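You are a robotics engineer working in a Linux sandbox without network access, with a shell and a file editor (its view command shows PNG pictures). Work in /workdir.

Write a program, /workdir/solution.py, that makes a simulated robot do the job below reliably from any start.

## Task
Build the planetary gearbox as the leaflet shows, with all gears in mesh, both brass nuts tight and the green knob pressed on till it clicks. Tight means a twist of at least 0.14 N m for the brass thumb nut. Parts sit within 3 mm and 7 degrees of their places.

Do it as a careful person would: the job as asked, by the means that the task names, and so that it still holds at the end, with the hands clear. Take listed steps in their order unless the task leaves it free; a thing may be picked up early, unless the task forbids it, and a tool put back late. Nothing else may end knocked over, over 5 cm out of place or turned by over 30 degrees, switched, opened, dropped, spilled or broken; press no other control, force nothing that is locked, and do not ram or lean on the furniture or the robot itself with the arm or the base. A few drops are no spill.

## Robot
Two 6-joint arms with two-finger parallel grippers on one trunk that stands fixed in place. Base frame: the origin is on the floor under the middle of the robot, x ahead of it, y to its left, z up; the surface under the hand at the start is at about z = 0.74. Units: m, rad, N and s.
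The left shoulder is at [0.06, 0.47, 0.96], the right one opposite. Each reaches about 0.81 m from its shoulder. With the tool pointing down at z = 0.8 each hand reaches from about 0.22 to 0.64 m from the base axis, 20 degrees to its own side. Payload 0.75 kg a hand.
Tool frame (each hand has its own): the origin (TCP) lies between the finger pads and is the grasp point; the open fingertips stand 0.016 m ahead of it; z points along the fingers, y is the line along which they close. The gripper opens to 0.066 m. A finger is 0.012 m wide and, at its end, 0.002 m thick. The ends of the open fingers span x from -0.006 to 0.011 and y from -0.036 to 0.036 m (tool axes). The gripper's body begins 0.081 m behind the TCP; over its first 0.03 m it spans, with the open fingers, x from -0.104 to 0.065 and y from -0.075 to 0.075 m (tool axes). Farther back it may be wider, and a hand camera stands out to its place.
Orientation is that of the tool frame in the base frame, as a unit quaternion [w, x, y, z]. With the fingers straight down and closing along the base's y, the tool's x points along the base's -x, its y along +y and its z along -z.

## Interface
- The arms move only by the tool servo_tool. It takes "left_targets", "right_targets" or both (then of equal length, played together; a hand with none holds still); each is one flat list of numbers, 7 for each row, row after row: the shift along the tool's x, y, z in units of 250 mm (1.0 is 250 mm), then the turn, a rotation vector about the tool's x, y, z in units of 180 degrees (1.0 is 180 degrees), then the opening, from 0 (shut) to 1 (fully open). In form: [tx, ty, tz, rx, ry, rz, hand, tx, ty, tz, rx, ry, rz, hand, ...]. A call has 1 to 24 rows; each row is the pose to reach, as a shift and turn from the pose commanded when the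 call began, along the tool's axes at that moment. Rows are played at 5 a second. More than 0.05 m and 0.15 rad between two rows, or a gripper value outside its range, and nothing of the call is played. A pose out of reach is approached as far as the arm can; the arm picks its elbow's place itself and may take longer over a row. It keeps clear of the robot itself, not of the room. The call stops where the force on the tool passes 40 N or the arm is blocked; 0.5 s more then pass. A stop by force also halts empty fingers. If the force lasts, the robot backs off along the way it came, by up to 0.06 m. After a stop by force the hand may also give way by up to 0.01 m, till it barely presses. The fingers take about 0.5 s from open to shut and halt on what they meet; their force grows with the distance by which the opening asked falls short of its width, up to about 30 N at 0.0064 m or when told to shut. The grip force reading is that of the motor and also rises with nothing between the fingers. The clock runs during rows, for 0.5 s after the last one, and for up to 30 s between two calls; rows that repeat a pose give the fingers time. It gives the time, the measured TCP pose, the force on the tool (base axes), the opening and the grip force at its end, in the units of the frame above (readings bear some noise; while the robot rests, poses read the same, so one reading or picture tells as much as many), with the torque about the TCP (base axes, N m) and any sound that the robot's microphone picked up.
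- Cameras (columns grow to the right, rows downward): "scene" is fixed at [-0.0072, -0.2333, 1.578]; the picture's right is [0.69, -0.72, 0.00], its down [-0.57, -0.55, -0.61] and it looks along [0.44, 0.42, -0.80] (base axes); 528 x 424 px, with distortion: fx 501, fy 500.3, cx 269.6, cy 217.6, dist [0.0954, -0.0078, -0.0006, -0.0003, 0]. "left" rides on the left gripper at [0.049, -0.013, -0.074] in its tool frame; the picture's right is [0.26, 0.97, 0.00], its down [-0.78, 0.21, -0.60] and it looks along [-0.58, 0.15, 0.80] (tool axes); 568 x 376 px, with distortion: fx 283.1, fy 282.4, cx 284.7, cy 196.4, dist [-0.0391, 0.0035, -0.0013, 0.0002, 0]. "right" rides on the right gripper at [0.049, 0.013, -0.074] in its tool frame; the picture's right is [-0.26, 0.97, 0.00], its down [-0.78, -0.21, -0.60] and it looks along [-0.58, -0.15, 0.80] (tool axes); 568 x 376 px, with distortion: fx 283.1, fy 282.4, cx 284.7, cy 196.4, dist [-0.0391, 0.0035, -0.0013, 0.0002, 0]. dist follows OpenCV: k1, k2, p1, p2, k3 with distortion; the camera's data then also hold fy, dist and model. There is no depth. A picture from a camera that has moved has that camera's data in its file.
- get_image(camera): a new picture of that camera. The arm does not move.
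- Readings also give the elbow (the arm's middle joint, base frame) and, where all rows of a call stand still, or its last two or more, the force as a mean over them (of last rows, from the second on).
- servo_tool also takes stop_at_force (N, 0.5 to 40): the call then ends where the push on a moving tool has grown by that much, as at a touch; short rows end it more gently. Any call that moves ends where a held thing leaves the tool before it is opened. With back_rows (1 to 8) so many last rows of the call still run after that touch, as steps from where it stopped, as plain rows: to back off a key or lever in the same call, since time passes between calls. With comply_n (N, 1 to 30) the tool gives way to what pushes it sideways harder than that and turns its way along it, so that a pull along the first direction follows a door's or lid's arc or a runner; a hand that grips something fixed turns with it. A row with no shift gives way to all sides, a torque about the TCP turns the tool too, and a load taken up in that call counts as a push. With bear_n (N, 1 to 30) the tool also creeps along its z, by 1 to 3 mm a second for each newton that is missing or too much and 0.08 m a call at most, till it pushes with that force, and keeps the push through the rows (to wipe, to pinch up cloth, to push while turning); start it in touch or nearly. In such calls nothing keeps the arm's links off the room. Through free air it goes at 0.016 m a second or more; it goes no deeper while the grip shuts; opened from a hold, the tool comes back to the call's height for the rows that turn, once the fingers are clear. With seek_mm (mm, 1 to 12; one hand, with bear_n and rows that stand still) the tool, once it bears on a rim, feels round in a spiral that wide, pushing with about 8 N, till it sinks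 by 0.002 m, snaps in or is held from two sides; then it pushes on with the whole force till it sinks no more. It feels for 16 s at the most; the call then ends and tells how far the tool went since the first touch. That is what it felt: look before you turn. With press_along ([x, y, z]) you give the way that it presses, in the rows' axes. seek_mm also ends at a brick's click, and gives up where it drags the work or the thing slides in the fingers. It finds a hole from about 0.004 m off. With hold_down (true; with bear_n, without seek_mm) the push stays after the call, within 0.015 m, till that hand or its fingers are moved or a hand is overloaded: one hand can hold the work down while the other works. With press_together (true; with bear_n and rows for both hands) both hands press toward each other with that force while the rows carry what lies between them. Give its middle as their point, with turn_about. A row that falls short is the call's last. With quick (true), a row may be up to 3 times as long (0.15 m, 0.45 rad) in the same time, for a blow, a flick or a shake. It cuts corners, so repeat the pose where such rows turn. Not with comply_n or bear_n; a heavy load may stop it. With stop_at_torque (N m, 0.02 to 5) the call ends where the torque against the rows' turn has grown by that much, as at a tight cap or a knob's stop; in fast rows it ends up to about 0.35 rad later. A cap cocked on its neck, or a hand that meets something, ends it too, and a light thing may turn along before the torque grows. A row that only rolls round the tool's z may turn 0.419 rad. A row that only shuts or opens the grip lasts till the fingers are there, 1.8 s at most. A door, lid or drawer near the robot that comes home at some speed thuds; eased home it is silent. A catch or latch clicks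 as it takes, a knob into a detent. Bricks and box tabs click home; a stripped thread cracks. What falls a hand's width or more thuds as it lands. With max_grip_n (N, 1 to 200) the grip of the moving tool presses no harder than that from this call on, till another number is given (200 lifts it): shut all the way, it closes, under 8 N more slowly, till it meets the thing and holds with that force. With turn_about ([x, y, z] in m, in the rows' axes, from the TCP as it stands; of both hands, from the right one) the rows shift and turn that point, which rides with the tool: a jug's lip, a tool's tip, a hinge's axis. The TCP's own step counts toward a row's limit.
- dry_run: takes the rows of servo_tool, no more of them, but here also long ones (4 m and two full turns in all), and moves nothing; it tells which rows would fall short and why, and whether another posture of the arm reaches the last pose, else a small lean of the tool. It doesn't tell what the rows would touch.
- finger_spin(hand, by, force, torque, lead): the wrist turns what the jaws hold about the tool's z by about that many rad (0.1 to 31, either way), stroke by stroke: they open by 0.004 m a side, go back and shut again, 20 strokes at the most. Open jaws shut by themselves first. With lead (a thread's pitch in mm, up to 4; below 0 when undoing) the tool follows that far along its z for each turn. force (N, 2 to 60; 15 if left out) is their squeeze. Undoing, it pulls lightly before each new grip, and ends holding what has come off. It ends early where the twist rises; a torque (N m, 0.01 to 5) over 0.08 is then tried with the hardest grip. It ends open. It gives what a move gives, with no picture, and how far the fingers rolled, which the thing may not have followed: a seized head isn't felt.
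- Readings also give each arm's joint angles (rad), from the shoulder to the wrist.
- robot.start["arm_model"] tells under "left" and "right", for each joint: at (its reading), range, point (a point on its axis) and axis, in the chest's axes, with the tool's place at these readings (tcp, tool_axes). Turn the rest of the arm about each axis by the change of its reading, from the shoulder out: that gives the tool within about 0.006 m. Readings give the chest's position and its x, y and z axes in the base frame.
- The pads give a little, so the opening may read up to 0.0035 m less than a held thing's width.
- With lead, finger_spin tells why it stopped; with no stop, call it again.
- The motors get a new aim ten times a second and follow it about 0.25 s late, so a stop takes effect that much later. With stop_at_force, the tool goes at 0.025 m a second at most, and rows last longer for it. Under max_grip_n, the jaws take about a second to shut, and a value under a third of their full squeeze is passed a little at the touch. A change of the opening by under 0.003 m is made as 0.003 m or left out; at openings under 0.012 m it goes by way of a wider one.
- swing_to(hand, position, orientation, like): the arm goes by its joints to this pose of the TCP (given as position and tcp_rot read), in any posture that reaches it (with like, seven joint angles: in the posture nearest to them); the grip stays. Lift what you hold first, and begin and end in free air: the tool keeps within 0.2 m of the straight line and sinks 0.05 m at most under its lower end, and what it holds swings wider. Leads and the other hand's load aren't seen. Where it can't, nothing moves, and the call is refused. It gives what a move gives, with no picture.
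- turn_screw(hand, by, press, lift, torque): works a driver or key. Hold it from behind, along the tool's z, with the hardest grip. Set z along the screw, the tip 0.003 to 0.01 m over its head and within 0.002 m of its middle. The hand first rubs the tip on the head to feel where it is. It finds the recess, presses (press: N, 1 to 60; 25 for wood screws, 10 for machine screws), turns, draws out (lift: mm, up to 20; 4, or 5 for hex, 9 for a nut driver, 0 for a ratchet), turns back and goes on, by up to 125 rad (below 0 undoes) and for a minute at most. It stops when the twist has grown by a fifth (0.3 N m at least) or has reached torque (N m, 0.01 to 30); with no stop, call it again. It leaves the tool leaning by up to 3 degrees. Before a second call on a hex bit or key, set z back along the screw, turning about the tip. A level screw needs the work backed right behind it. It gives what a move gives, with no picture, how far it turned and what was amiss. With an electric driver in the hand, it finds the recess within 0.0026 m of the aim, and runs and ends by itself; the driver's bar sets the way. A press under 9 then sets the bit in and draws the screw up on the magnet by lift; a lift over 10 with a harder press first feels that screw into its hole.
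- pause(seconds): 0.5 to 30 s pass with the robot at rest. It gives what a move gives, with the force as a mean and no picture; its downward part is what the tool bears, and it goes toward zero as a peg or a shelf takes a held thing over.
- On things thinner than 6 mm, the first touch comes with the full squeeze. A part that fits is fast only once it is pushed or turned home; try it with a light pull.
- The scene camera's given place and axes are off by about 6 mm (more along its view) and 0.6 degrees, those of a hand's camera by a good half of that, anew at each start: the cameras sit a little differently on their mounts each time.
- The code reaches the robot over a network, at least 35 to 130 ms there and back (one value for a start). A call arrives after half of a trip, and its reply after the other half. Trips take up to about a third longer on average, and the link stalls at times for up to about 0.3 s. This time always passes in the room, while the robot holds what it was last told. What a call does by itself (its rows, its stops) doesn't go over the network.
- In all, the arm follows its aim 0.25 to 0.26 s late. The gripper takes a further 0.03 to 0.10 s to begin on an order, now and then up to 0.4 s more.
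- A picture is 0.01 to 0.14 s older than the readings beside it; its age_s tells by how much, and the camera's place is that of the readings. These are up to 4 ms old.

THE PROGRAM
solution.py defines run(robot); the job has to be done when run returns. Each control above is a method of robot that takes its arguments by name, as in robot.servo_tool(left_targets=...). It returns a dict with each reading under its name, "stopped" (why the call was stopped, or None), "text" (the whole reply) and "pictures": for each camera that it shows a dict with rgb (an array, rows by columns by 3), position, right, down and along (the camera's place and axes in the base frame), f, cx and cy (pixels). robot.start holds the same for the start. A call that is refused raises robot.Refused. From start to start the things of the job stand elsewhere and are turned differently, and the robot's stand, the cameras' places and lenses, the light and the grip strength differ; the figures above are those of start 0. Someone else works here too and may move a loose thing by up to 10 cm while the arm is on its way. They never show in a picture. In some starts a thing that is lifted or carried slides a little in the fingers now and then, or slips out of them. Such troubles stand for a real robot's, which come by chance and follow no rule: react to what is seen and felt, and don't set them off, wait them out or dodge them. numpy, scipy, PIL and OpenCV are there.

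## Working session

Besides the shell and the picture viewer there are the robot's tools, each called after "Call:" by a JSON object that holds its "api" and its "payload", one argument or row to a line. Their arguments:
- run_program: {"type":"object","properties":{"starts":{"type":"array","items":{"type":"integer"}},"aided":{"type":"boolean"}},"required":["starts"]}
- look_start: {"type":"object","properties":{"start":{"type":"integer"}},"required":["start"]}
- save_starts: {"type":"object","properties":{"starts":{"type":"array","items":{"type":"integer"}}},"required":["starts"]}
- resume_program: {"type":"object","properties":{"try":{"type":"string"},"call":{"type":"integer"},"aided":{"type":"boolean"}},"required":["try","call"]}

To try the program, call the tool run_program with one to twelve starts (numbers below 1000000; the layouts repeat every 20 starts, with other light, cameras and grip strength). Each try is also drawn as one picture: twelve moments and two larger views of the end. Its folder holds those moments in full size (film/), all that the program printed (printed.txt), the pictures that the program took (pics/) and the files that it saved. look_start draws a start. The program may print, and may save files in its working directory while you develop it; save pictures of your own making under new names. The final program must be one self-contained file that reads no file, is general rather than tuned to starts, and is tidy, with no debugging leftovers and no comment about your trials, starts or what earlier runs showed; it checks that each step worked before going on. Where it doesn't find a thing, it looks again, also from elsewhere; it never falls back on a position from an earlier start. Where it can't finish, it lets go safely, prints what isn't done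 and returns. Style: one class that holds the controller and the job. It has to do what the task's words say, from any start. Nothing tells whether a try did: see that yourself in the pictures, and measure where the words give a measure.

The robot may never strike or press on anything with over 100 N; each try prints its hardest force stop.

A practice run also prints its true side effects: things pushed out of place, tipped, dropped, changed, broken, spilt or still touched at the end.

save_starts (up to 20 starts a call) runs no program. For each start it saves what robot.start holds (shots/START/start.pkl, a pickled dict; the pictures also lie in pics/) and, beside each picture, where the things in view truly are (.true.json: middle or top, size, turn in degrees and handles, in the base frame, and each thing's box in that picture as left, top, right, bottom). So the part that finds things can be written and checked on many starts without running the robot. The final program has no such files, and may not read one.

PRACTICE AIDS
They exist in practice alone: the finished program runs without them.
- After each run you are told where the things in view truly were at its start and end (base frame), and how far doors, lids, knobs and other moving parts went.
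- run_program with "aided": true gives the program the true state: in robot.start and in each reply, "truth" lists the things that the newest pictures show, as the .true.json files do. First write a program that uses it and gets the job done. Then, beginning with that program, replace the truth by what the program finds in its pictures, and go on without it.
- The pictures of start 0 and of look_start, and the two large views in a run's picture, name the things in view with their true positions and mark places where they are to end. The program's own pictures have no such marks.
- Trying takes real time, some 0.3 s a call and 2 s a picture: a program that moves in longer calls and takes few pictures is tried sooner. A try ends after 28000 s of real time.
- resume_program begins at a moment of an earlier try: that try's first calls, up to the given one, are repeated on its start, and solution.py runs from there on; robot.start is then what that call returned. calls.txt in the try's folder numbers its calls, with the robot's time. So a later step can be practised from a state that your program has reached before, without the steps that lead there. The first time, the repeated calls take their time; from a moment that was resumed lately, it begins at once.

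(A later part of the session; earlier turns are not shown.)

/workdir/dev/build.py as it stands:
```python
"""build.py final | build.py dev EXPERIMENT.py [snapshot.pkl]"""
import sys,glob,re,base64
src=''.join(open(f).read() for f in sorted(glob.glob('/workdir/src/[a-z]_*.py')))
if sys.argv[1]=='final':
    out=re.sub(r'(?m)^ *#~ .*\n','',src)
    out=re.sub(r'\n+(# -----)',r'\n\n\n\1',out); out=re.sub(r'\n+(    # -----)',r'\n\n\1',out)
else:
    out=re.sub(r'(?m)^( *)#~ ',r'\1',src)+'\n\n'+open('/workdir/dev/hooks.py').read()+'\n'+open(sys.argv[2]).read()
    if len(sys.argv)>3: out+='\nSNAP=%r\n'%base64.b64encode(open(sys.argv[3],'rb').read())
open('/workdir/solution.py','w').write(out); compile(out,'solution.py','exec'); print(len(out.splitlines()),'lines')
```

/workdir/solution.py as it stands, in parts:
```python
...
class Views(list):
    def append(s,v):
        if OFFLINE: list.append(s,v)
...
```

```bash
cd /workdir; grep "TROUBLE\|STOP\|MISSED\|REFUSED\|HEARD" runs/049*/said.txt | cut -c1-200; PYTHONPATH=dev:$PYTHONPATH python dev/t44.py 49
```

```text
runs/049_start321/said.txt:[87] TROUBLE the bearing is not where it was 
runs/049_start321/said.txt:[622] STOP left stopped in row 10 (left hand): the force on the tool passed its limit at 40 N (the reading [-0.74  1.1   0.65 -0.37  0.89 -2.5 ] []
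runs/049_start321/said.txt:[744] TROUBLE the nut is not where it was 
runs/049_start321/said.txt:[1556] HEARD snap
runs/049_start322/said.txt:[1042] STOP left stopped in row 4 (left hand): the torque grew by the amount asked; the commanded pose is n [-0.74  0.68  1.35  0.03  1.14 -2.56] []
runs/049_start322/said.txt:[1059] STOP left stopped in row 8 (left hand): the torque grew by the amount asked; the commanded pose is n [-0.74  0.68  1.37  0.05  1.12 -2.24] []
runs/049_start322/said.txt:[1142] HEARD snap
runs/049_start326/said.txt:[922] MISSED knob err [ 6.8 -1.1  6.1] true [-154. -205.   -5.] tilt 24/0
runs/049_start326/said.txt:[1366] HEARD snap
runs/049_start327/said.txt:[222] STOP left out of reach [-1.02  1.23  0.57  0.49  1.67  1.18] ['rm can: row 5 (row 5: joint 2 at its end (1 is at the shoulder); short by 0.007 m and 0.017 rad)']
runs/049_start327/said.txt:[225] STOP left out of reach [-1.02  1.23  0.57  0.48  1.68  1.19] ['rm can: row 2 (row 2: joint 2 at its end (1 is at the shoulder); short by 0.003 m and 0.07 rad)']
runs/049_start327/said.txt:[235] STOP left out of reach [-1.02  1.23  0.58  0.48  1.62  1.16] ['rm can: row 4 (row 4: joint 2 at its end (1 is at the shoulder); short by 0.009 m and 0.017 rad)']
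runs/049_start327/said.txt:[237] STOP left out of reach [-1.02  1.23  0.6   0.48  1.61  1.15] ['rm can: row 1 (row 1: joint 2 at its end (1 is at the shoulder); short by 0.007 m and 0.017 rad)']
runs/049_start327/said.txt:[366] MISSED knob err [-5.2 29.9  0. ] true [-102. -288.    7.] tilt 0/0
runs/049_start327/said.txt:[1644] HEARD snap
runs/049_start329/said.txt:[556] STOP right stopped in row 9 (right hand): the held thing left the tool; the commanded pose is now the [ 0.85  0.84  0.97 -0.11  1.11  0.14] []
runs/049_start329/said.txt:[556] TROUBLE the cover slipped out of the fingers 
runs/049_start329/said.txt:[1009] STOP left stopped in row 3 (left hand): the torque grew by the amount asked; the commanded pose is n [-0.81  0.78  1.17 -0.01  1.17 -2.68] []
runs/049_start329/said.txt:[1025] STOP left stopped in row 3 (left hand): the torque grew by the amount asked; the commanded pose is n [-0.81  0.78  1.18 -0.    1.17 -2.81] []
runs/049_start329/said.txt:[1090] HEARD snap
runs/049_start333/said.txt:[198] MISSED planet err [-0.2 54.7  0. ] true [ -35. -175.    7.] tilt 0/0
runs/049_start333/said.txt:[622] TROUBLE the nut cannot be taken to its place in this grip 
runs/049_start333/said.txt:[1048] STOP left stopped in row 4 (left hand): the torque grew by the amount asked; the commanded pose is n [-0.65  0.57  1.56 -0.03  1.02 -2.6 ] []
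runs/049_start333/said.txt:[1070] STOP left stopped in row 3 (left hand): the torque grew by the amount asked; the commanded pose is n [-0.64  0.58  1.55 -0.03  1.03 -2.68] []
runs/049_start333/said.txt:[1141] HEARD snap
runs/049_start334/said.txt:[805] STOP left stopped in row 6 (left hand): the torque grew by the amount asked; the commanded pose is n [-0.43  0.76  1.21 -0.08  1.18 -2.27] []
runs/049_start334/said.txt:[828] STOP left stopped in row 3 (left hand): the torque grew by the amount asked; the commanded pose is n [-0.44  0.75  1.22 -0.07  1.18 -2.76] []
runs/049_start334/said.txt:[1198] HEARD snap
runs/049_start335/said.txt:[833] STOP left stopped in row 5 (left hand): the torque grew by the amount asked; the commanded pose is n [-0.56  0.84  1.06  0.03  1.23 -2.42] []
runs/049_start335/said.txt:[858] STOP left stopped in row 3 (left hand): the torque grew by the amount asked; the commanded pose is n [-0.56  0.84  1.05  0.03  1.24 -2.83] []
runs/049_start335/said.txt:[877] STOP left stopped in row 3 (left hand): the torque grew by the amount asked; the commanded pose is n [-0.56  0.84  1.06  0.02  1.22 -2.79] []
runs/049_start335/said.txt:[887] STOP left stopped in row 7 (left hand): the torque grew by the amount asked; the commanded pose is n [-0.56  0.85  1.04  0.03  1.24 -2.26] []
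runs/049_start335/said.txt:[1252] HEARD snap
bearing 8 {1: 8} steps [ 8. 14. 28.]
     (1, 3.83, 28, '049_start321', '123', '')
carrier 8 {1: 8} steps [8. 9. 9.]
axle 24 {1: 24} steps [ 7.   8.7 12. ]
planet 24 {1: 24} steps [11.  12.7 14. ]
ring 8 {1: 8} steps [18.5 20.3 21. ]
sun 8 {1: 8} steps [10.5 12.  12. ]
cover 8 {1: 8} steps [14.5 17.6 19. ]
nut 16 {1: 16} steps [ 8.5 10.5 26. ]
knob 8 {1: 8} steps [12.  14.3 15. ]
```

```bash
cd /workdir; grep -B45 -A40 "TROUBLE" runs/049_start333/said.txt | grep -v "stroke" | cut -c1-180; echo ------; grep -B25 -A30 "TROUBLE" runs/049_start329/said.txt | cut -c1-180
```

```text
[575]   sees cover 0.60 err [-0.  -0.5  0.6] true [ -32. -134.   26.] tilt 5/5
[575]   grip 24.50 [ 1.17 -0.08  0.44  0.06 -5.61 -0.4 ]
[575]   place 0.16 True [ 0.32 -0.05 41.03] 9.48
[575] SNAP held cover
[578]   sees cover 0.71 err [ 0.6 -0.1  1.3] true [ 0. -2. 87.] tilt 1/1
[580]   sees cover 0.69 err [ 0.3 -0.3  0.6] true [-1.  1. 73.] tilt 0/0
[580]    in [ 1.04 -0.76] 29.06 -0.15 tilt 0.14 F 0.70 0
[582]   sees cover 0.68 err [ 0.1 -0.3  1.3] true [-1.  2. 67.] tilt 0/1
[582]    in [ 1.17 -1.73] 23.78 -0.04 tilt 0.27 F -0.74 0
[584]   sees cover 0.67 err [-0.1  0.4  0.9] true [-1.  1. 65.] tilt 0/1
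[584]    in [ 1.37 -1.51] 21.37 0.04 tilt 0.31 F -1.27 0
[586]   sees cover 0.61 err [ 0.2 -0.4  0.5] true [-1.  1. 60.] tilt 0/1
[586]    in [ 1.06 -0.81] 15.95 0.07 tilt 0.39 F -3.07 0
[588]   sees cover 0.62 err [-0.3 -0.5  1. ] true [ 0.  0. 59.] tilt 0/0
[588]    in [0.41 0.3 ] 15.46 0.05 tilt 0.10 F -1.25 0
[590]   sees cover 0.63 err [-0.3 -0.7  0.8] true [ 1.  0. 58.] tilt 0/0
[590]    in [-0.62  0.49] 14.28 0.09 tilt 0.09 F -0.23 0
[592]   sees cover 0.60 err [-0.2 -0.4  0.6] true [ 0.  0. 54.] tilt 0/1
[592]    in [0.33 0.08] 10.11 -0.09 tilt 0.24 F -1.36 0
[594]   sees cover 0.59 err [-0.4 -0.7  0.3] true [ 1.  0. 53.] tilt 0/0
[594]    in [-0.48  0.35] 8.80 -0.07 tilt 0.05 F -1.00 0
[596]   sees cover 0.59 err [-0.1 -0.3  0.2] true [ 0.  0. 49.] tilt 0/0
[596]    in [ 0.19 -0.1 ] 4.63 -0.18 tilt 0.28 F -0.15 0
[598]   sees cover 0.59 err [-0.5 -0.6  0.1] true [ 1.  0. 48.] tilt 0/0
[598]    in [-0.28  0.16] 3.55 -0.05 tilt 0.22 F -0.44 0
[600]   sees cover 0.61 err [-0.2 -0.2  0.6] true [ 0.  0. 45.] tilt 0/0
[600]    in [ 0.41 -0.18] 1.03 -0.11 tilt 0.36 F -1.27 0
[602]   sees cover 0.63 err [-0.5 -0.5 -0. ] true [ 1.  0. 45.] tilt 0/0
[602]    in [-0.24  0.22] 0.43 -0.07 tilt 0.23 F 0.88 0
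[602] SNAP in cover
[606]   sees cover 0.65 err [-0.5 -0.5  0.7] true [ 1.  0. 44.] tilt 0/0
[606]   left 0.39 0.19 0.26 err [-0.5 -0.5  0.7] true [ 1.  0. 44.] tilt 0/0
[606] SNAP cover
[611]   inspect nut [0.58 0.56] err [-0.4  0.2  0.9] true [-154.  -75.   -6.] tilt 179/180
[611] == nut left -40.00 10.34 False [0. 0. 7.]
[613]   sees nut 0.47 err [-0.4 -0.   0.5] true [-154.  -75.   -6.] tilt 180/180
[615]   sees nut 0.45 err [-0.4 -0.1  0.5] true [-154.  -75.   -6.] tilt 180/180
[616]    reach [ 1.36 -2.58] 4.43 0.78
[617]    reach [ 0.8  -1.75] 0.26 -0.22
[618]    reach [ 0.39 -0.46] 0.75 -0.04
[619]   sees nut 0.49 err [-0.5 -0.1  0.5] true [-154.  -75.   -6.] tilt 180/180
[619]   at [ 0.18  0.08 -0.72 -1.3  -0.58 -1.16]
[620]   shut 19.20 20.50 [ 0.18 -0.01 -0.55 -1.28 -0.57 -1.15]
[622]   sees nut 0.43 err [ 0.4 -0.3 -0.5] true [-154.  -75.   19.] tilt 179/180
[622]   grip 19.20 [ 0.25 -0.11 -0.51 -1.99  0.2  -1.01]
[622] TROUBLE the nut cannot be taken to its place in this grip 
[622] SNAP trouble
[624]   sees nut 0.49 err [-0.2  0.  -0.5] true [-154.  -75.   48.] tilt 179/179
[627]   sees nut 0.49 err [ 0.1 -0.1 -0.1] true [-73. -12.  28.] tilt 178/178
[628]    reach [0.69 0.11] 6.56 -0.31
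[629]    reach [-0.11  1.66] 4.57 -1.06
[630]    reach [ 0.48 -0.31] 0.07 -1.35
[643]   inspect nut [0.52 0.5 ] err [ 0.4 -0.6  0.9] true [-73. -11.   6.] tilt 179/180
[643] == nut right 40.00 6.59 False [0.  0.  8.5]
[647]   sees nut 0.37 err [ 0.1 -0.1  0.5] true [-73. -11.   6.] tilt 180/180
[649]   sees nut 0.40 err [ 0.1 -0.2  0.5] true [-73. -11.   6.] tilt 180/180
[650]    reach [ 3.01 -3.14] 7.60 0.35
[651]    reach [ 2.45 -1.  ] 2.89 0.94
[652]    reach [ 1.28 -1.07] 1.75 0.71
[653]    reach [-0.58 -1.17] 2.63 -0.51
[654]    reach [ 0.52 -1.31] 1.42 -1.04
[655]    reach [-0.16 -0.42] 0.90 0.29
[656]    reach [-0.15 -0.4 ] 0.91 1.22
[657]    reach [-0.12 -0.42] 0.94 1.55
[658]    reach [-0.01 -0.44] 1.00 1.95
[659]    reach [-0.1 -0.2] 1.08 1.00
[661]   sees nut 0.36 err [ 0.2 -0.2  0.5] true [-73. -11.   6.] tilt 180/180
[661]   at [ 0.52 -0.04 -0.15 -1.07  1.17 -1.22]
[662]   shut 19.60 20.50 [ 0.11 -0.67 -0.31 -1.11  1.03 -1.35]
[664]   sees nut 0.39 err [-0.1 -0.6  0.5] true [-75. -11.  31.] tilt 179/179
[664]   regain 0.39 0.31 0.35 0.34 [ 0.06  0.4   0.83 -0.83  1.17 -3.14]
[664]   grip 19.60 [-0.3  -0.04  0.29 -1.72  0.81  1.25]
[664]   place 5.26 False [ -98.75 -251.63   11.23] -49.17
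[667]   sees nut 0.32 err [-0.7 -0.7  0. ] true [-100. -245.   28.] tilt 89/90
[667]   regain 0.32 0.33 0.34 0.30 [ 0.61 -0.19  1.68  1.02 -0.37  1.16]
[668]    reach [-0.67 -1.41] 7.59 0.28
[669]    reach [-0.38 -0.81] 4.40 0.39
[670]    reach [0.44 0.03] -0.01 0.48
[677]   inspect nut [0.47 0.46] err [ 0.1 -0.4  1.2] true [-101. -245.   10.] tilt 89/90
[677] == nut right -49.98 1.61 True [-1.61 -0.    6.58]
[681]   sees nut 0.37 err [ 0.3 -0.5  0.3] true [-101. -245.   10.] tilt 90/90
[683]   sees nut 0.36 err [ 0.2 -0.3  0.3] true [-101. -245.   10.] tilt 89/90
[684]    reach [ 1.61 -0.5 ] 6.80 -0.36
[685]    reach [1.67 0.41] 2.39 0.91
[686]    reach [0.99 1.54] -0.10 1.16
[687]    reach [-0.18 -0.23] -1.68 -1.75
------
[532]   sees sun 0.47 err [-0.  -0.5 -0.9] true [ 0.  0. 48.] tilt 0/1
[532]    in [0.29 0.28] 7.13 0.58 tilt 0.26 F -1.08 0
[534]   sees sun 0.48 err [-0.1 -0.5 -0.3] true [ 0.  0. 45.] tilt 1/1
[534]    in [0.33 0.15] 4.66 -0.77 tilt 0.46 F -0.84 0
[536]   sees sun 0.46 err [ 0.4  0.3 -0.4] true [-1. -1. 40.] tilt 0/1
[536]    in [0.9  0.43] -0.37 0.84 tilt 0.15 F -0.31 0
[536] SNAP in sun
[540]   sees sun 0.53 err [-0.  -0.3 -0.1] true [ 0.  0. 40.] tilt 1/0
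[540]   left 0.31 -0.13 0.66 err [-0.  -0.3 -0.1] true [ 0.  0. 40.] tilt 1/0
[540] SNAP sun
[544]   inspect cover [0.7  0.72 0.12] err [0.1 0.  0.9] true [  90. -244.    6.] tilt 0/0
[544] == cover right -15.00 0.88 True [-0.64 -0.64  7.62]
[546]   sees cover 0.59 err [0.3 0.1 0.5] true [  90. -244.    6.] tilt 0/0
[548]   sees cover 0.59 err [0.3 0.1 0.5] true [  90. -244.    6.] tilt 0/0
[549]    reach [ 1.92 -0.42] 5.12 -0.66
[550]    reach [-1.41 -0.54] 4.64 -0.08
[551]    reach [1.07 0.16] -0.41 -0.11
[552]   sees cover 0.57 err [0.3 0.  0.5] true [  90. -244.    6.] tilt 0/0
[552]   at [ 1.35  0.1   0.26  0.24  0.21 -0.05]
[553]   shut 24.60 26.20 [-0.33  0.05 -0.75 -0.04  0.03  0.09]
[555]   sees cover 0.51 err [0.5 0.5 0.2] true [  88. -244.   30.] tilt 0/1
[555]   grip 24.60 [-0.49  0.07 -0.66 -0.2   0.17  0.29]
[555]   place 0.52 True [ 0.3  -0.31 41.  ] -14.86
[555] SNAP held cover
[556] STOP right stopped in row 9 (right hand): the held thing left the tool; the commanded pose is now the [ 0.85  0.84  0.97 -0.11  1.11  0.14] []
[556] TROUBLE the cover slipped out of the fingers 
[556] SNAP trouble
[575]   inspect cover [0.67 0.7  0.11] err [ 0.2 -0.8  0.1] true [  67. -119.   10.] tilt 3/3
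[575] == cover right -15.07 2.63 True [-0.64 -0.64  7.62]
[577]   sees cover 0.58 err [ 0.1 -0.6 -0.3] true [  67. -119.   10.] tilt 3/3
[579]   sees cover 0.57 err [-0.  -0.5 -0.3] true [  67. -119.   10.] tilt 3/3
[580]    reach [0.45 0.33] 6.27 -0.10
[581]    reach [-0.38 -0.78] 3.26 0.49
[582]    reach [1.23 0.86] -1.51 -0.96
[583]    reach [-0.02  0.07] -1.81 -1.58
[584]    reach [-0.2  -0.27] 6.32 -0.48
[585]    reach [-0.32 -0.33] 2.83 0.24
[586]    reach [ 0.76 -0.33] 0.04 -0.84
[587]   sees cover 0.56 err [-0.1 -0.6 -0.3] true [  67. -119.   10.] tilt 3/3
[587]   at [ 0.58  0.51 -0.06 -0.21  0.36 -0.07]
[588]   shut 24.60 26.20 [-0.76  0.19 -0.54 -0.02  0.08  0.  ]
[590]   sees cover 0.54 err [-0.5 -0.3 -0.1] true [  66. -121.   30.] tilt 3/3
[590]   grip 24.60 [-0.68  0.16 -0.63 -0.17  0.3   0.3 ]
[590]   place 2.26 True [ 0.27  0.01 41.02] -14.74
[590] SNAP held cover
[592]   sees cover 0.52 err [-0.4  0.6 -0. ] true [ 2. -1. 85.] tilt 0/0
[594]   sees cover 0.57 err [-0.   0.3  0.2] true [ 1.  0. 74.] tilt 0/0
[594]    in [-0.8  -0.28] 29.64 0.22 tilt 0.28 F 0.26 0
[596]   sees cover 0.56 err [ 0.2  0.3 -0.3] true [ 0.  0. 71.] tilt 0/0
[596]    in [-0.01 -0.23] 26.15 0.22 tilt 0.32 F -3.49 0
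[598]   sees cover 0.57 err [-0.1  0.5  0.6] true [ 0. -1. 67.] tilt 0/0
[598]    in [0.29 0.54] 23.08 -0.11 tilt 0.44 F -3.56 0
[600]   sees cover 0.59 err [-0.3 -0.1  0.4] true [ 0.  0. 65.] tilt 1/1
[600]    in [0.35 0.12] 20.91 -0.02 tilt 0.55 F -3.34 0
[602]   sees cover 0.59 err [-0.2 -0.1  0.5] true [ 1.  1. 64.] tilt 0/0
[602]    in [-0.71 -0.93] 19.97 -0.08 tilt 0.26 F -0.52 0
```

```bash
cd /workdir; python dev/build.py final; cp solution.py /tmp/final_050.py; python -m py_compile solution.py && wc -l solution.py; grep -n "#~\|say(\|snapshot\|truth\|open(\|pickle\|^import\|^from\|^class" solution.py; head -30 solution.py; awk 'length>120' solution.py | wc -l
```

```text
2389 lines
2389 solution.py
6:from types import SimpleNamespace as Record
8:import cv2
9:import numpy as np
10:from scipy.linalg import block_diag
11:from scipy.ndimage import binary_erosion
12:from scipy.spatial import ConvexHull
13:from scipy.spatial.transform import Rotation
1082:class GearboxBuilder:
"""Assembles the planetary gearbox kit with two arms, guided by the hand cameras.

Lengths are in mm. The work frame has its origin on the top of the kit board, under the
middle of the housing, with x away from the robot and z up. Poses are 4 x 4 matrices.
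"""
from types import SimpleNamespace as Record

import cv2
import numpy as np
from scipy.linalg import block_diag
from scipy.ndimage import binary_erosion
from scipy.spatial import ConvexHull
from scipy.spatial.transform import Rotation

DEG = np.pi / 180
UP = np.array([0.0, 0.0, 1.0])


# ---------------------------------------------------------------- poses

def unit(v):
    return v / (np.linalg.norm(v, axis=-1, keepdims=True) + 1e-12)


def wrap(angle, period=2 * np.pi):
    return (angle + period / 2) % period - period / 2


def mean_angle(angles, period):
    return np.angle(np.exp(2j * np.pi * np.array(angles) / period).sum()) * period / (2 * np.pi)
0
```

Call:
{"api": "run_program", "payload": {
  "starts": [208,209,210,211,212,213,214,215],
  "aided": false
}}

```text
start 208: the program ran to its end; ended at 2151 s after 1142 calls; force stops 0; side effects: none; picture: runs/050_start208/film.png
truly, at the start (base frame, m): black ball bearing middle [0.475, 0.193, 0.756], turned 27.0 degrees; teal planet carrier middle [0.49, 0.396, 0.76], turned -3.0 degrees; steel planet axle middle [0.571, 0.382, 0.764], turned 81.0 degrees; orange planet gear middle [0.389, 0.029, 0.754], turned 12.0 degrees; steel planet axle middle [0.413, 0.397, 0.752], turned 48.0 degrees; orange planet gear middle [0.437, -0.179, 0.759], turned 149.0 degrees; steel planet axle middle [0.413, 0.37, 0.764], turned 74.0 degrees; orange planet gear middle [0.606, -0.182, 0.759], turned 31.0 degrees; grey ring gear middle [0.627, 0.221, 0.759], turned -176.0 degrees; yellow sun gear middle [0.416, -0.282, 0.763], turned 53.0 degrees; white gearbox cover middle [0.629, -0.083, 0.758], turned 180.0 degrees; brass thumb nut middle [0.391, -0.041, 0.75], turned 105.0 degrees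; brass thumb nut middle [0.385, -0.214, 0.746], turned 162.0 degrees; green drive knob middle [0.39, -0.118, 0.754], turned -107.0 degrees; black gearbox housing middle [0.53, 0.07, 0.779], turned -90.0 degrees; gearbox kit board middle [0.53, 0.07, 0.75], turned -90.0 degrees
truly, at the end (base frame, m): black ball bearing middle [0.53, 0.07, 0.762], turned -55.0 degrees; teal planet carrier middle [0.523, 0.07, 0.767], turned 94.0 degrees; orange planet gear middle [0.543, 0.097, 0.783], turned 97.0 degrees; steel planet axle middle [0.543, 0.098, 0.78], turned 156.0 degrees; orange planet gear middle [0.547, 0.046, 0.783], turned 96.0 degrees; orange planet gear middle [0.5, 0.068, 0.783], turned 7.0 degrees; grey ring gear middle [0.53, 0.07, 0.783], turned -90.0 degrees; yellow sun gear middle [0.531, 0.07, 0.792], turned -73.0 degrees; white gearbox cover middle [0.53, 0.07, 0.796], turned 90.0 degrees; brass thumb nut middle [0.53, 0.132, 0.805], turned 168.0 degrees; brass thumb nut middle [0.53, 0.008, 0.805], turned -148.0 degrees; green drive knob middle [0.531, 0.07, 0.812], turned 15.0 degrees
The gearbox is built.

start 209: the program ran to its end; ended at 2062 s after 1077 calls; force stops 0; side effects: none; picture: runs/050_start209/film.png
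truly, at the start (base frame, m): black ball bearing middle [0.366, 0.331, 0.756], turned 91.0 degrees; teal planet carrier middle [0.375, 0.258, 0.762], turned -33.0 degrees; steel planet axle middle [0.451, 0.309, 0.764], turned -76.0 degrees; orange planet gear middle [0.395, -0.1, 0.759], turned -90.0 degrees; steel planet axle middle [0.277, 0.212, 0.745], turned -111.0 degrees; orange planet gear middle [0.375, -0.203, 0.759], turned -45.0 degrees; steel planet axle middle [0.29, 0.321, 0.752], turned -127.0 degrees; orange planet gear middle [0.276, -0.134, 0.747], turned -105.0 degrees; grey ring gear middle [0.492, 0.215, 0.759], turned -90.0 degrees; yellow sun gear middle [0.323, -0.359, 0.757], turned 2.0 degrees; white gearbox cover middle [0.52, -0.224, 0.758], turned 63.0 degrees; brass thumb nut middle [0.308, -0.089, 0.758], turned -176.0 degrees; brass thumb nut middle [0.288, -0.241, 0.746], turned 116.0 degrees; green drive knob middle [0.321, -0.196, 0.759], turned 85.0 degrees; black gearbox housing middle [0.43, 0.02, 0.779], turned -90.0 degrees; gearbox kit board middle [0.43, 0.02, 0.75], turned -90.0 degrees
truly, at the end (base frame, m): orange planet gear middle [0.454, 0.001, 0.783], turned 92.0 degrees; orange planet gear middle [0.403, 0.009, 0.783], turned -177.0 degrees; orange planet gear middle [0.435, 0.05, 0.783], turned 122.0 degrees; grey ring gear middle [0.431, 0.02, 0.783], turned 90.0 degrees; yellow sun gear middle [0.43, 0.02, 0.792], turned 114.0 degrees; white gearbox cover middle [0.431, 0.02, 0.796], turned 90.0 degrees; brass thumb nut middle [0.431, 0.082, 0.805], turned -132.0 degrees; brass thumb nut middle [0.43, -0.042, 0.805], turned 1.0 degrees; green drive knob middle [0.43, 0.02, 0.812], turned -9.0 degrees
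Trying again: the bearing is not where it was.
The gearbox is built.

start 210: the program ran to its end; ended at 2281 s after 1195 calls; force stops 0; side effects: none; picture: runs/050_start210/film.png
truly, at the start (base frame, m): black ball bearing middle [0.448, 0.33, 0.756], turned 97.0 degrees; teal planet carrier middle [0.333, 0.267, 0.749], turned 74.0 degrees; steel planet axle middle [0.338, -0.055, 0.752], turned -138.0 degrees; orange planet gear middle [0.445, -0.1, 0.759], turned -90.0 degrees; steel planet axle middle [0.308, 0.003, 0.745], turned 91.0 degrees; orange planet gear middle [0.445, -0.155, 0.759], turned -90.0 degrees; steel planet axle middle [0.354, -0.114, 0.764], turned -26.0 degrees; orange planet gear middle [0.445, -0.21, 0.759], turned -90.0 degrees; grey ring gear middle [0.534, 0.281, 0.759], turned 89.0 degrees; yellow sun gear middle [0.47, -0.336, 0.763], turned -155.0 degrees; white gearbox cover middle [0.542, -0.175, 0.758], turned -90.0 degrees; brass thumb nut middle [0.326, 0.141, 0.746], turned 32.0 degrees; brass thumb nut middle [0.385, -0.13, 0.758], turned 71.0 degrees; green drive knob middle [0.332, -0.181, 0.747], turned 83.0 degrees; black gearbox housing middle [0.48, 0.02, 0.779], turned -90.0 degrees; gearbox kit board middle [0.48, 0.02, 0.75], turned -90.0 degrees
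truly, at the end (base frame, m): teal planet carrier middle [0.484, 0.014, 0.767], turned -152.0 degrees; orange planet gear middle [0.497, 0.046, 0.783], turned -42.0 degrees; orange planet gear middle [0.451, 0.022, 0.783], turned -131.0 degrees; grey ring gear middle [0.481, 0.02, 0.783], turned 90.0 degrees; yellow sun gear middle [0.481, 0.021, 0.792], turned -68.0 degrees; white gearbox cover middle [0.48, 0.02, 0.796], turned -90.0 degrees; brass thumb nut middle [0.481, 0.082, 0.805], turned -115.0 degrees; brass thumb nut middle [0.48, -0.042, 0.805], turned 28.0 degrees; green drive knob middle [0.481, 0.021, 0.812], turned -20.0 degrees
The gearbox is built.

start 211: the program ran to its end; ended at 2177 s after 1169 calls; force stops 0; side effects: none; picture: runs/050_start211/film.png
truly, at the start (base frame, m): black ball bearing middle [0.505, 0.312, 0.756], turned 172.0 degrees; teal planet carrier middle [0.425, 0.447, 0.753], turned -145.0 degrees; steel planet axle middle [0.458, 0.251, 0.764], turned 121.0 degrees; orange planet gear middle [0.386, 0.091, 0.753], turned 2.0 degrees; steel planet axle middle [0.495, 0.447, 0.752], turned -67.0 degrees; orange planet gear middle [0.495, -0.055, 0.759], turned -90.0 degrees; steel planet axle middle [0.47, 0.219, 0.764], turned -138.0 degrees; orange planet gear middle [0.501, -0.132, 0.759], turned 120.0 degrees; grey ring gear middle [0.592, 0.315, 0.759], turned -90.0 degrees; yellow sun gear middle [0.487, -0.243, 0.763], turned -56.0 degrees; white gearbox cover middle [0.613, -0.043, 0.758], turned 92.0 degrees; brass thumb nut middle [0.5, 0.004, 0.758], turned 45.0 degrees; brass thumb nut middle [0.383, -0.135, 0.746], turned -2.0 degrees; green drive knob middle [0.43,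 -0.074, 0.759], turned 18.0 degrees; black gearbox housing middle [0.53, 0.12, 0.779], turned -90.0 degrees; gearbox kit board middle [0.53, 0.12, 0.75], turned -90.0 degrees
truly, at the end (base frame, m): teal planet carrier middle [0.53, 0.127, 0.767], turned -2.0 degrees; orange planet gear middle [0.555, 0.104, 0.783], turned 109.0 degrees; steel planet axle middle [0.556, 0.104, 0.78], turned -9.0 degrees; orange planet gear middle [0.503, 0.105, 0.783], turned -42.0 degrees; steel planet axle middle [0.504, 0.105, 0.78], turned 67.0 degrees; orange planet gear middle [0.531, 0.149, 0.783], turned 137.0 degrees; grey ring gear middle [0.53, 0.12, 0.783], turned -90.0 degrees; yellow sun gear middle [0.53, 0.119, 0.792], turned -66.0 degrees; white gearbox cover middle [0.53, 0.12, 0.796], turned 90.0 degrees; brass thumb nut middle [0.53, 0.182, 0.805], turned -79.0 degrees; brass thumb nut middle [0.53, 0.058, 0.805], turned 52.0 degrees; green drive knob middle [0.53, 0.119, 0.812], turned -17.0 degrees
Trying again: the planet is not where it was.
The gearbox is built.

start 212: the program ran to its end; ended at 2130 s after 1154 calls; force stops 0; side effects: none; picture: runs/050_start212/film.png
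truly, at the start (base frame, m): black ball bearing middle [0.391, 0.187, 0.756], turned 44.0 degrees; teal planet carrier middle [0.43, 0.276, 0.76], turned -96.0 degrees; steel planet axle middle [0.34, 0.017, 0.752], turned 73.0 degrees; orange planet gear middle [0.334, -0.136, 0.753], turned -135.0 degrees; steel planet axle middle [0.424, 0.148, 0.764], turned 148.0 degrees; orange planet gear middle [0.426, -0.207, 0.759], turned 119.0 degrees; steel planet axle middle [0.436, 0.187, 0.764], turned 176.0 degrees; orange planet gear middle [0.445, -0.26, 0.759], turned -90.0 degrees; grey ring gear middle [0.538, 0.195, 0.759], turned -86.0 degrees; yellow sun gear middle [0.478, -0.393, 0.763], turned -94.0 degrees; white gearbox cover middle [0.576, -0.27, 0.758], turned -105.0 degrees; brass thumb nut middle [0.336, -0.021, 0.746], turned -145.0 degrees; brass thumb nut middle [0.356, -0.209, 0.758], turned -157.0 degrees; green drive knob middle [0.357, -0.271, 0.759], turned -145.0 degrees; black gearbox housing middle [0.48, -0.03, 0.779], turned -90.0 degrees; gearbox kit board middle [0.48, -0.03, 0.75], turned -90.0 degrees
truly, at the end (base frame, m): orange planet gear middle [0.511, -0.032, 0.783], turned 113.0 degrees; steel planet axle middle [0.469, -0.003, 0.78], turned -125.0 degrees; orange planet gear middle [0.464, -0.055, 0.783], turned -6.0 degrees; orange planet gear middle [0.468, -0.003, 0.783], turned -5.0 degrees; grey ring gear middle [0.481, -0.03, 0.783], turned -90.0 degrees; yellow sun gear middle [0.482, -0.03, 0.792], turned -107.0 degrees; white gearbox cover middle [0.481, -0.03, 0.796], turned -90.0 degrees; brass thumb nut middle [0.481, 0.032, 0.805], turned 91.0 degrees
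Trying again: the bearing does not go in.
The gearbox is built.

start 213: the program ran to its end; ended at 2119 s after 1082 calls; force stops 0; side effects: none; picture: runs/050_start213/film.png
truly, at the start (base frame, m): black ball bearing middle [0.381, 0.243, 0.756], turned 35.0 degrees; teal planet carrier middle [0.282, 0.368, 0.749], turned 84.0 degrees; steel planet axle middle [0.431, 0.224, 0.764], turned 111.0 degrees; orange planet gear middle [0.395, 0.0, 0.759], turned -90.0 degrees; steel planet axle middle [0.434, 0.021, 0.764], turned 38.0 degrees; orange planet gear middle [0.395, -0.055, 0.759], turned -90.0 degrees; steel planet axle middle [0.291, 0.147, 0.752], turned -170.0 degrees; orange planet gear middle [0.395, -0.11, 0.759], turned -90.0 degrees; grey ring gear middle [0.509, 0.367, 0.759], turned 63.0 degrees; yellow sun gear middle [0.386, -0.254, 0.763], turned 68.0 degrees; white gearbox cover middle [0.522, -0.139, 0.758], turned -111.0 degrees; brass thumb nut middle [0.276, 0.045, 0.746], turned -177.0 degrees; brass thumb nut middle [0.349, -0.068, 0.758], turned -36.0 degrees; green drive knob middle [0.289, -0.184, 0.754], turned 129.0 degrees; black gearbox housing middle [0.43, 0.12, 0.779], turned -90.0 degrees; gearbox kit board middle [0.43, 0.12, 0.75], turned -90.0 degrees
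truly, at the end (base frame, m): orange planet gear middle [0.458, 0.11, 0.783], turned 29.0 degrees; orange planet gear middle [0.426, 0.15, 0.783], turned -32.0 degrees; orange planet gear middle [0.407, 0.102, 0.783], turned -1.0 degrees; grey ring gear middle [0.43, 0.121, 0.783], turned -90.0 degrees; white gearbox cover middle [0.43, 0.121, 0.796], turned -90.0 degrees; brass thumb nut middle [0.43, 0.183, 0.805], turned 89.0 degrees; brass thumb nut middle [0.43, 0.059, 0.805], turned -45.0 degrees; green drive knob middle [0.43, 0.121, 0.812], turned 31.0 degrees; blue cloth middle [0.614, 0.565, 0.763], its own corners [[0.537, 0.588, 0.741], [0.544, 0.476, 0.747], [0.691, 0.599, 0.741], [0.598, 0.626, 0.758]], 21% lying open
The gearbox is built.

start 214: the program ran to its end; ended at 2161 s after 1157 calls; force stops 0; side effects: none; picture: runs/050_start214/film.png
truly, at the start (base frame, m): black ball bearing middle [0.45, 0.293, 0.756], turned 52.0 degrees; teal planet carrier middle [0.397, 0.199, 0.753], turned -137.0 degrees; steel planet axle middle [0.386, 0.478, 0.752], turned -83.0 degrees; orange planet gear middle [0.495, 0.05, 0.759], turned -90.0 degrees; steel planet axle middle [0.411, 0.503, 0.752], turned 151.0 degrees; orange planet gear middle [0.495, -0.005, 0.759], turned -90.0 degrees; steel planet axle middle [0.523, 0.477, 0.764], turned -107.0 degrees; orange planet gear middle [0.495, -0.06, 0.759], turned -90.0 degrees; grey ring gear middle [0.592, 0.365, 0.759], turned -90.0 degrees; yellow sun gear middle [0.436, -0.204, 0.753], turned 119.0 degrees; white gearbox cover middle [0.621, -0.108, 0.758], turned 71.0 degrees; brass thumb nut middle [0.417, 0.034, 0.758], turned -145.0 degrees; brass thumb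 nut middle [0.447, -0.063, 0.758], turned -80.0 degrees; green drive knob middle [0.392, -0.08, 0.755], turned 61.0 degrees; black gearbox housing middle [0.53, 0.17, 0.779], turned -90.0 degrees; gearbox kit board middle [0.53, 0.17, 0.75], turned -90.0 degrees
truly, at the end (base frame, m): teal planet carrier middle [0.522, 0.171, 0.767], turned 90.0 degrees; steel planet axle middle [0.545, 0.145, 0.78], turned -58.0 degrees; orange planet gear middle [0.544, 0.197, 0.783], turned -107.0 degrees; steel planet axle middle [0.544, 0.197, 0.78], turned -179.0 degrees; orange planet gear middle [0.5, 0.171, 0.783], turned -165.0 degrees; orange planet gear middle [0.545, 0.145, 0.783], turned -136.0 degrees; grey ring gear middle [0.53, 0.171, 0.783], turned 90.0 degrees; yellow sun gear middle [0.529, 0.171, 0.792], turned 122.0 degrees; white gearbox cover middle [0.53, 0.171, 0.796], turned 90.0 degrees; brass thumb nut middle [0.53, 0.109, 0.805], turned -133.0 degrees; brass thumb nut middle [0.53, 0.233, 0.805], turned -163.0 degrees; green drive knob middle [0.529, 0.171, 0.812], turned -167.0 degrees
The gearbox is built.

start 215: the program ran to its end; ended at 2564 s after 1285 calls; force stops 0; side effects: none; picture: runs/050_start215/film.png
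truly, at the start (base frame, m): black ball bearing middle [0.502, 0.302, 0.756], turned 178.0 degrees; teal planet carrier middle [0.454, 0.425, 0.76], turned 127.0 degrees; steel planet axle middle [0.382, -0.002, 0.745], turned 91.0 degrees; orange planet gear middle [0.495, 0.0, 0.759], turned -90.0 degrees; steel planet axle middle [0.384, 0.253, 0.745], turned 91.0 degrees; orange planet gear middle [0.495, -0.055, 0.759], turned -90.0 degrees; steel planet axle middle [0.552, 0.216, 0.764], turned -134.0 degrees; orange planet gear middle [0.385, -0.186, 0.753], turned -50.0 degrees; grey ring gear middle [0.592, 0.315, 0.759], turned -90.0 degrees; yellow sun gear middle [0.611, -0.183, 0.775], turned -150.0 degrees; white gearbox cover middle [0.592, -0.075, 0.758], turned -90.0 degrees; brass thumb nut middle [0.432, -0.01, 0.758], turned -90.0 degrees; brass thumb nut middle [0.387, -0.06, 0.746], turned 105.0 degrees; green drive knob middle [0.451, -0.109, 0.759], turned 80.0 degrees; black gearbox housing middle [0.53, 0.12, 0.779], turned -90.0 degrees; gearbox kit board middle [0.53, 0.12, 0.75], turned -90.0 degrees
truly, at the end (base frame, m): teal planet carrier middle [0.529, 0.126, 0.767], turned 9.0 degrees; steel planet axle middle [0.507, 0.1, 0.78], turned -105.0 degrees; orange planet gear middle [0.526, 0.148, 0.783], turned -6.0 degrees; steel planet axle middle [0.526, 0.148, 0.78], turned -177.0 degrees; orange planet gear middle [0.507, 0.1, 0.783], turned -36.0 degrees; steel planet axle middle [0.558, 0.108, 0.78], turned 123.0 degrees; orange planet gear middle [0.558, 0.108, 0.783], turned -155.0 degrees; grey ring gear middle [0.53, 0.119, 0.783], turned -91.0 degrees; yellow sun gear middle [0.53, 0.119, 0.792], turned 159.0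 degrees; white gearbox cover middle [0.53, 0.119, 0.796], turned -90.0 degrees; brass thumb nut middle [0.53, 0.057, 0.805], turned -61.0 degrees; brass thumb nut middle [0.53, 0.181, 0.805], turned -42.0 degrees; green drive knob middle [0.53, 0.119, 0.812], turned 12.0 degrees
Trying again: the fingers did not close on the axle as planned.
Trying again: the fingers do not get round the axle.
The gearbox is built.
```

```bash
cd /workdir; cat > dev/ends.py <<'E'
import sys,glob,os,cv2,numpy as np
tiles=[]
for d in sorted(glob.glob(f'/workdir/runs/{sys.argv[1]}_*')):
    F=sorted(glob.glob(d+'/pics/*.png'),key=lambda f:int(os.path.basename(f).split('_')[0]))
    for f in F[-2:]:
        im=cv2.imread(f); im=cv2.resize(im[10:330,90:490],(400,320)); cv2.putText(im,d.split('start')[1],(5,25),0,.8,(0,0,255),2); tiles.append(im)
while len(tiles)%4: tiles.append(np.zeros_like(tiles[0]))
cv2.imwrite('/workdir/v/a.png',np.vstack([np.hstack(tiles[i:i+4]) for i in range(0,len(tiles),4)]))
E
python dev/ends.py 050; cmp solution.py /tmp/final_050.py && echo same; ls runs/050_start212
```

```text
same
calls.txt
film
film.png
pics
printed.txt
solution.py
```

View /workdir/v/a.png

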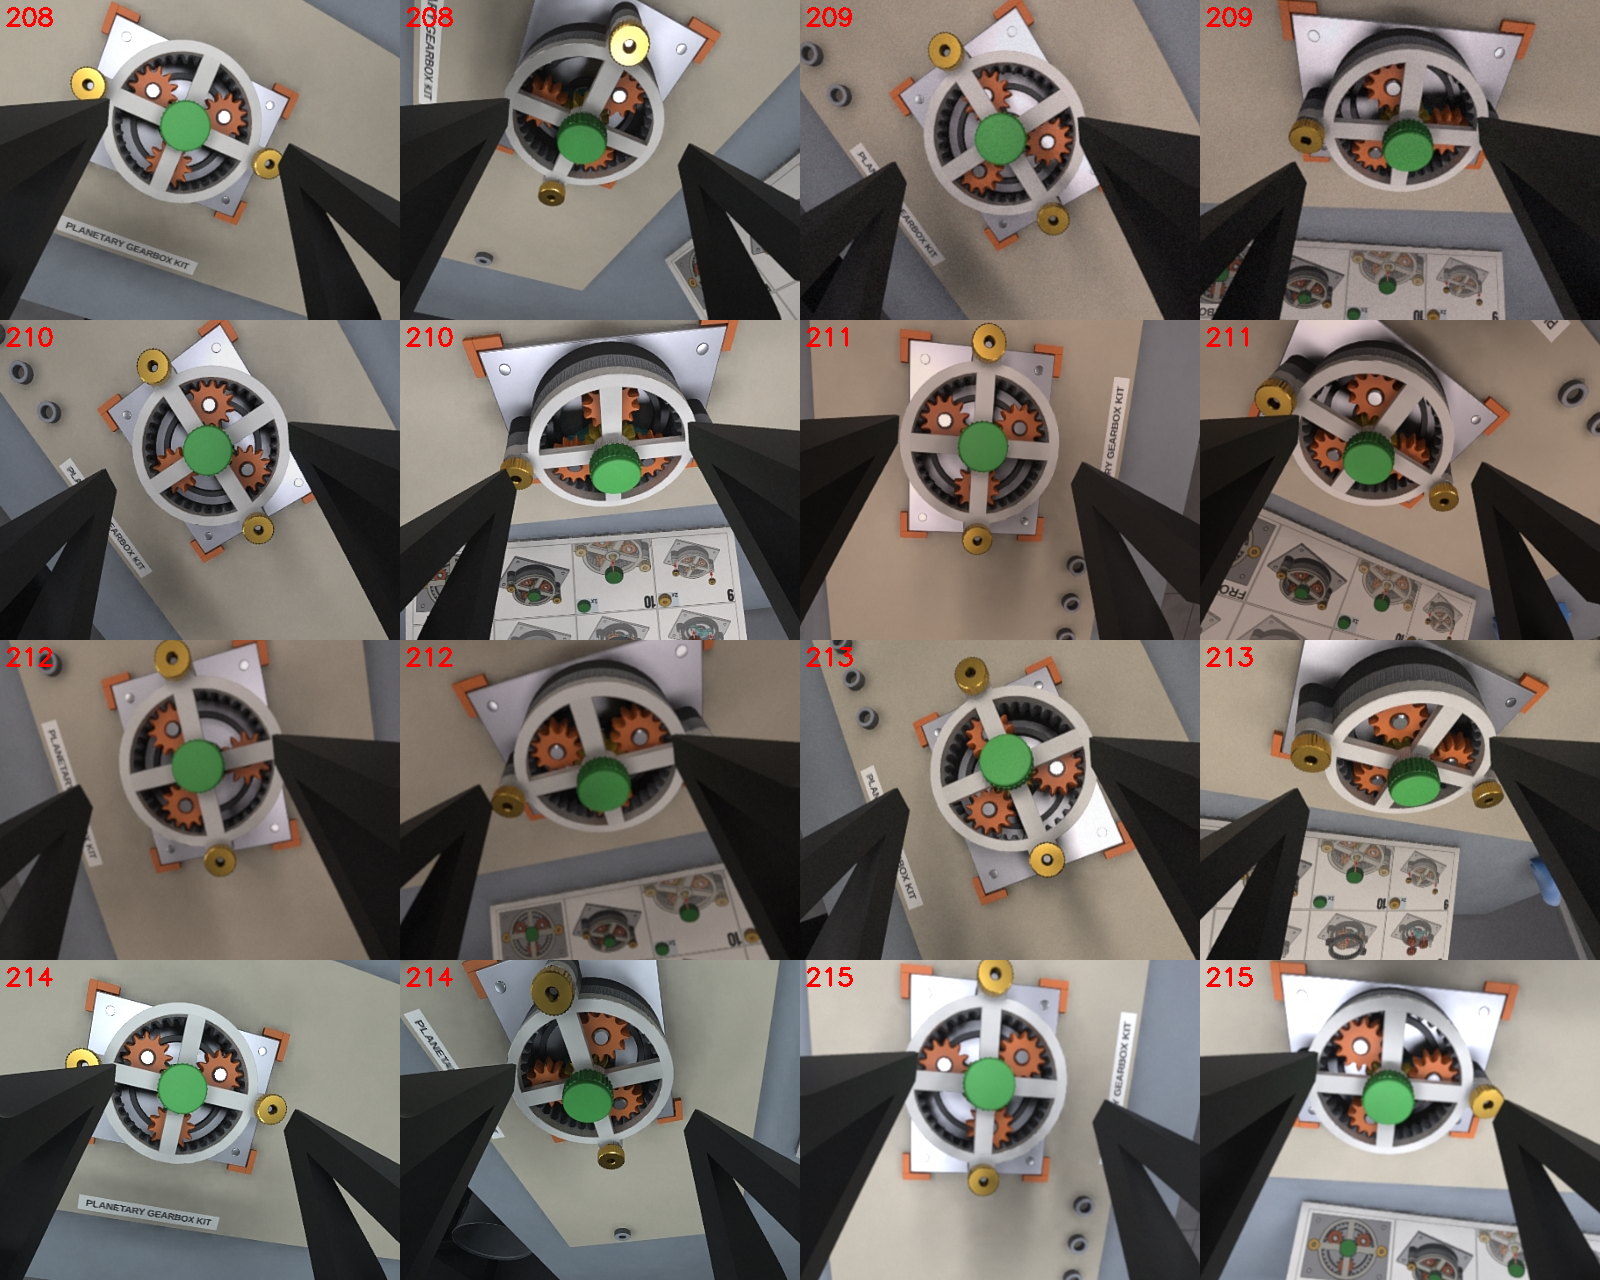

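```bash
cd /workdir; for d in runs/050_*; do echo "$d $(grep -ci 'snap\|click' $d/calls.txt)"; done; tail -5 runs/050_start212/calls.txt | cut -c1-250; ls runs/050_start212/film
```

```text
runs/050_start208 0
runs/050_start209 0
runs/050_start210 0
runs/050_start211 0
runs/050_start212 0
runs/050_start213 0
runs/050_start214 0
runs/050_start215 0
1150 2116.1 s get_image
1151 2121.6 s servo_tool
1152 2121.9 s get_image
1153 2125.3 s servo_tool
1154 2130.0 s servo_tool
00_0s.png
01_46s.png
02_128s.png
03_202s.png
04_322s.png
05_496s.png
06_770s.png
07_950s.png
08_1178s.png
09_1455s.png
10_1788s.png
11_2130s.png
```

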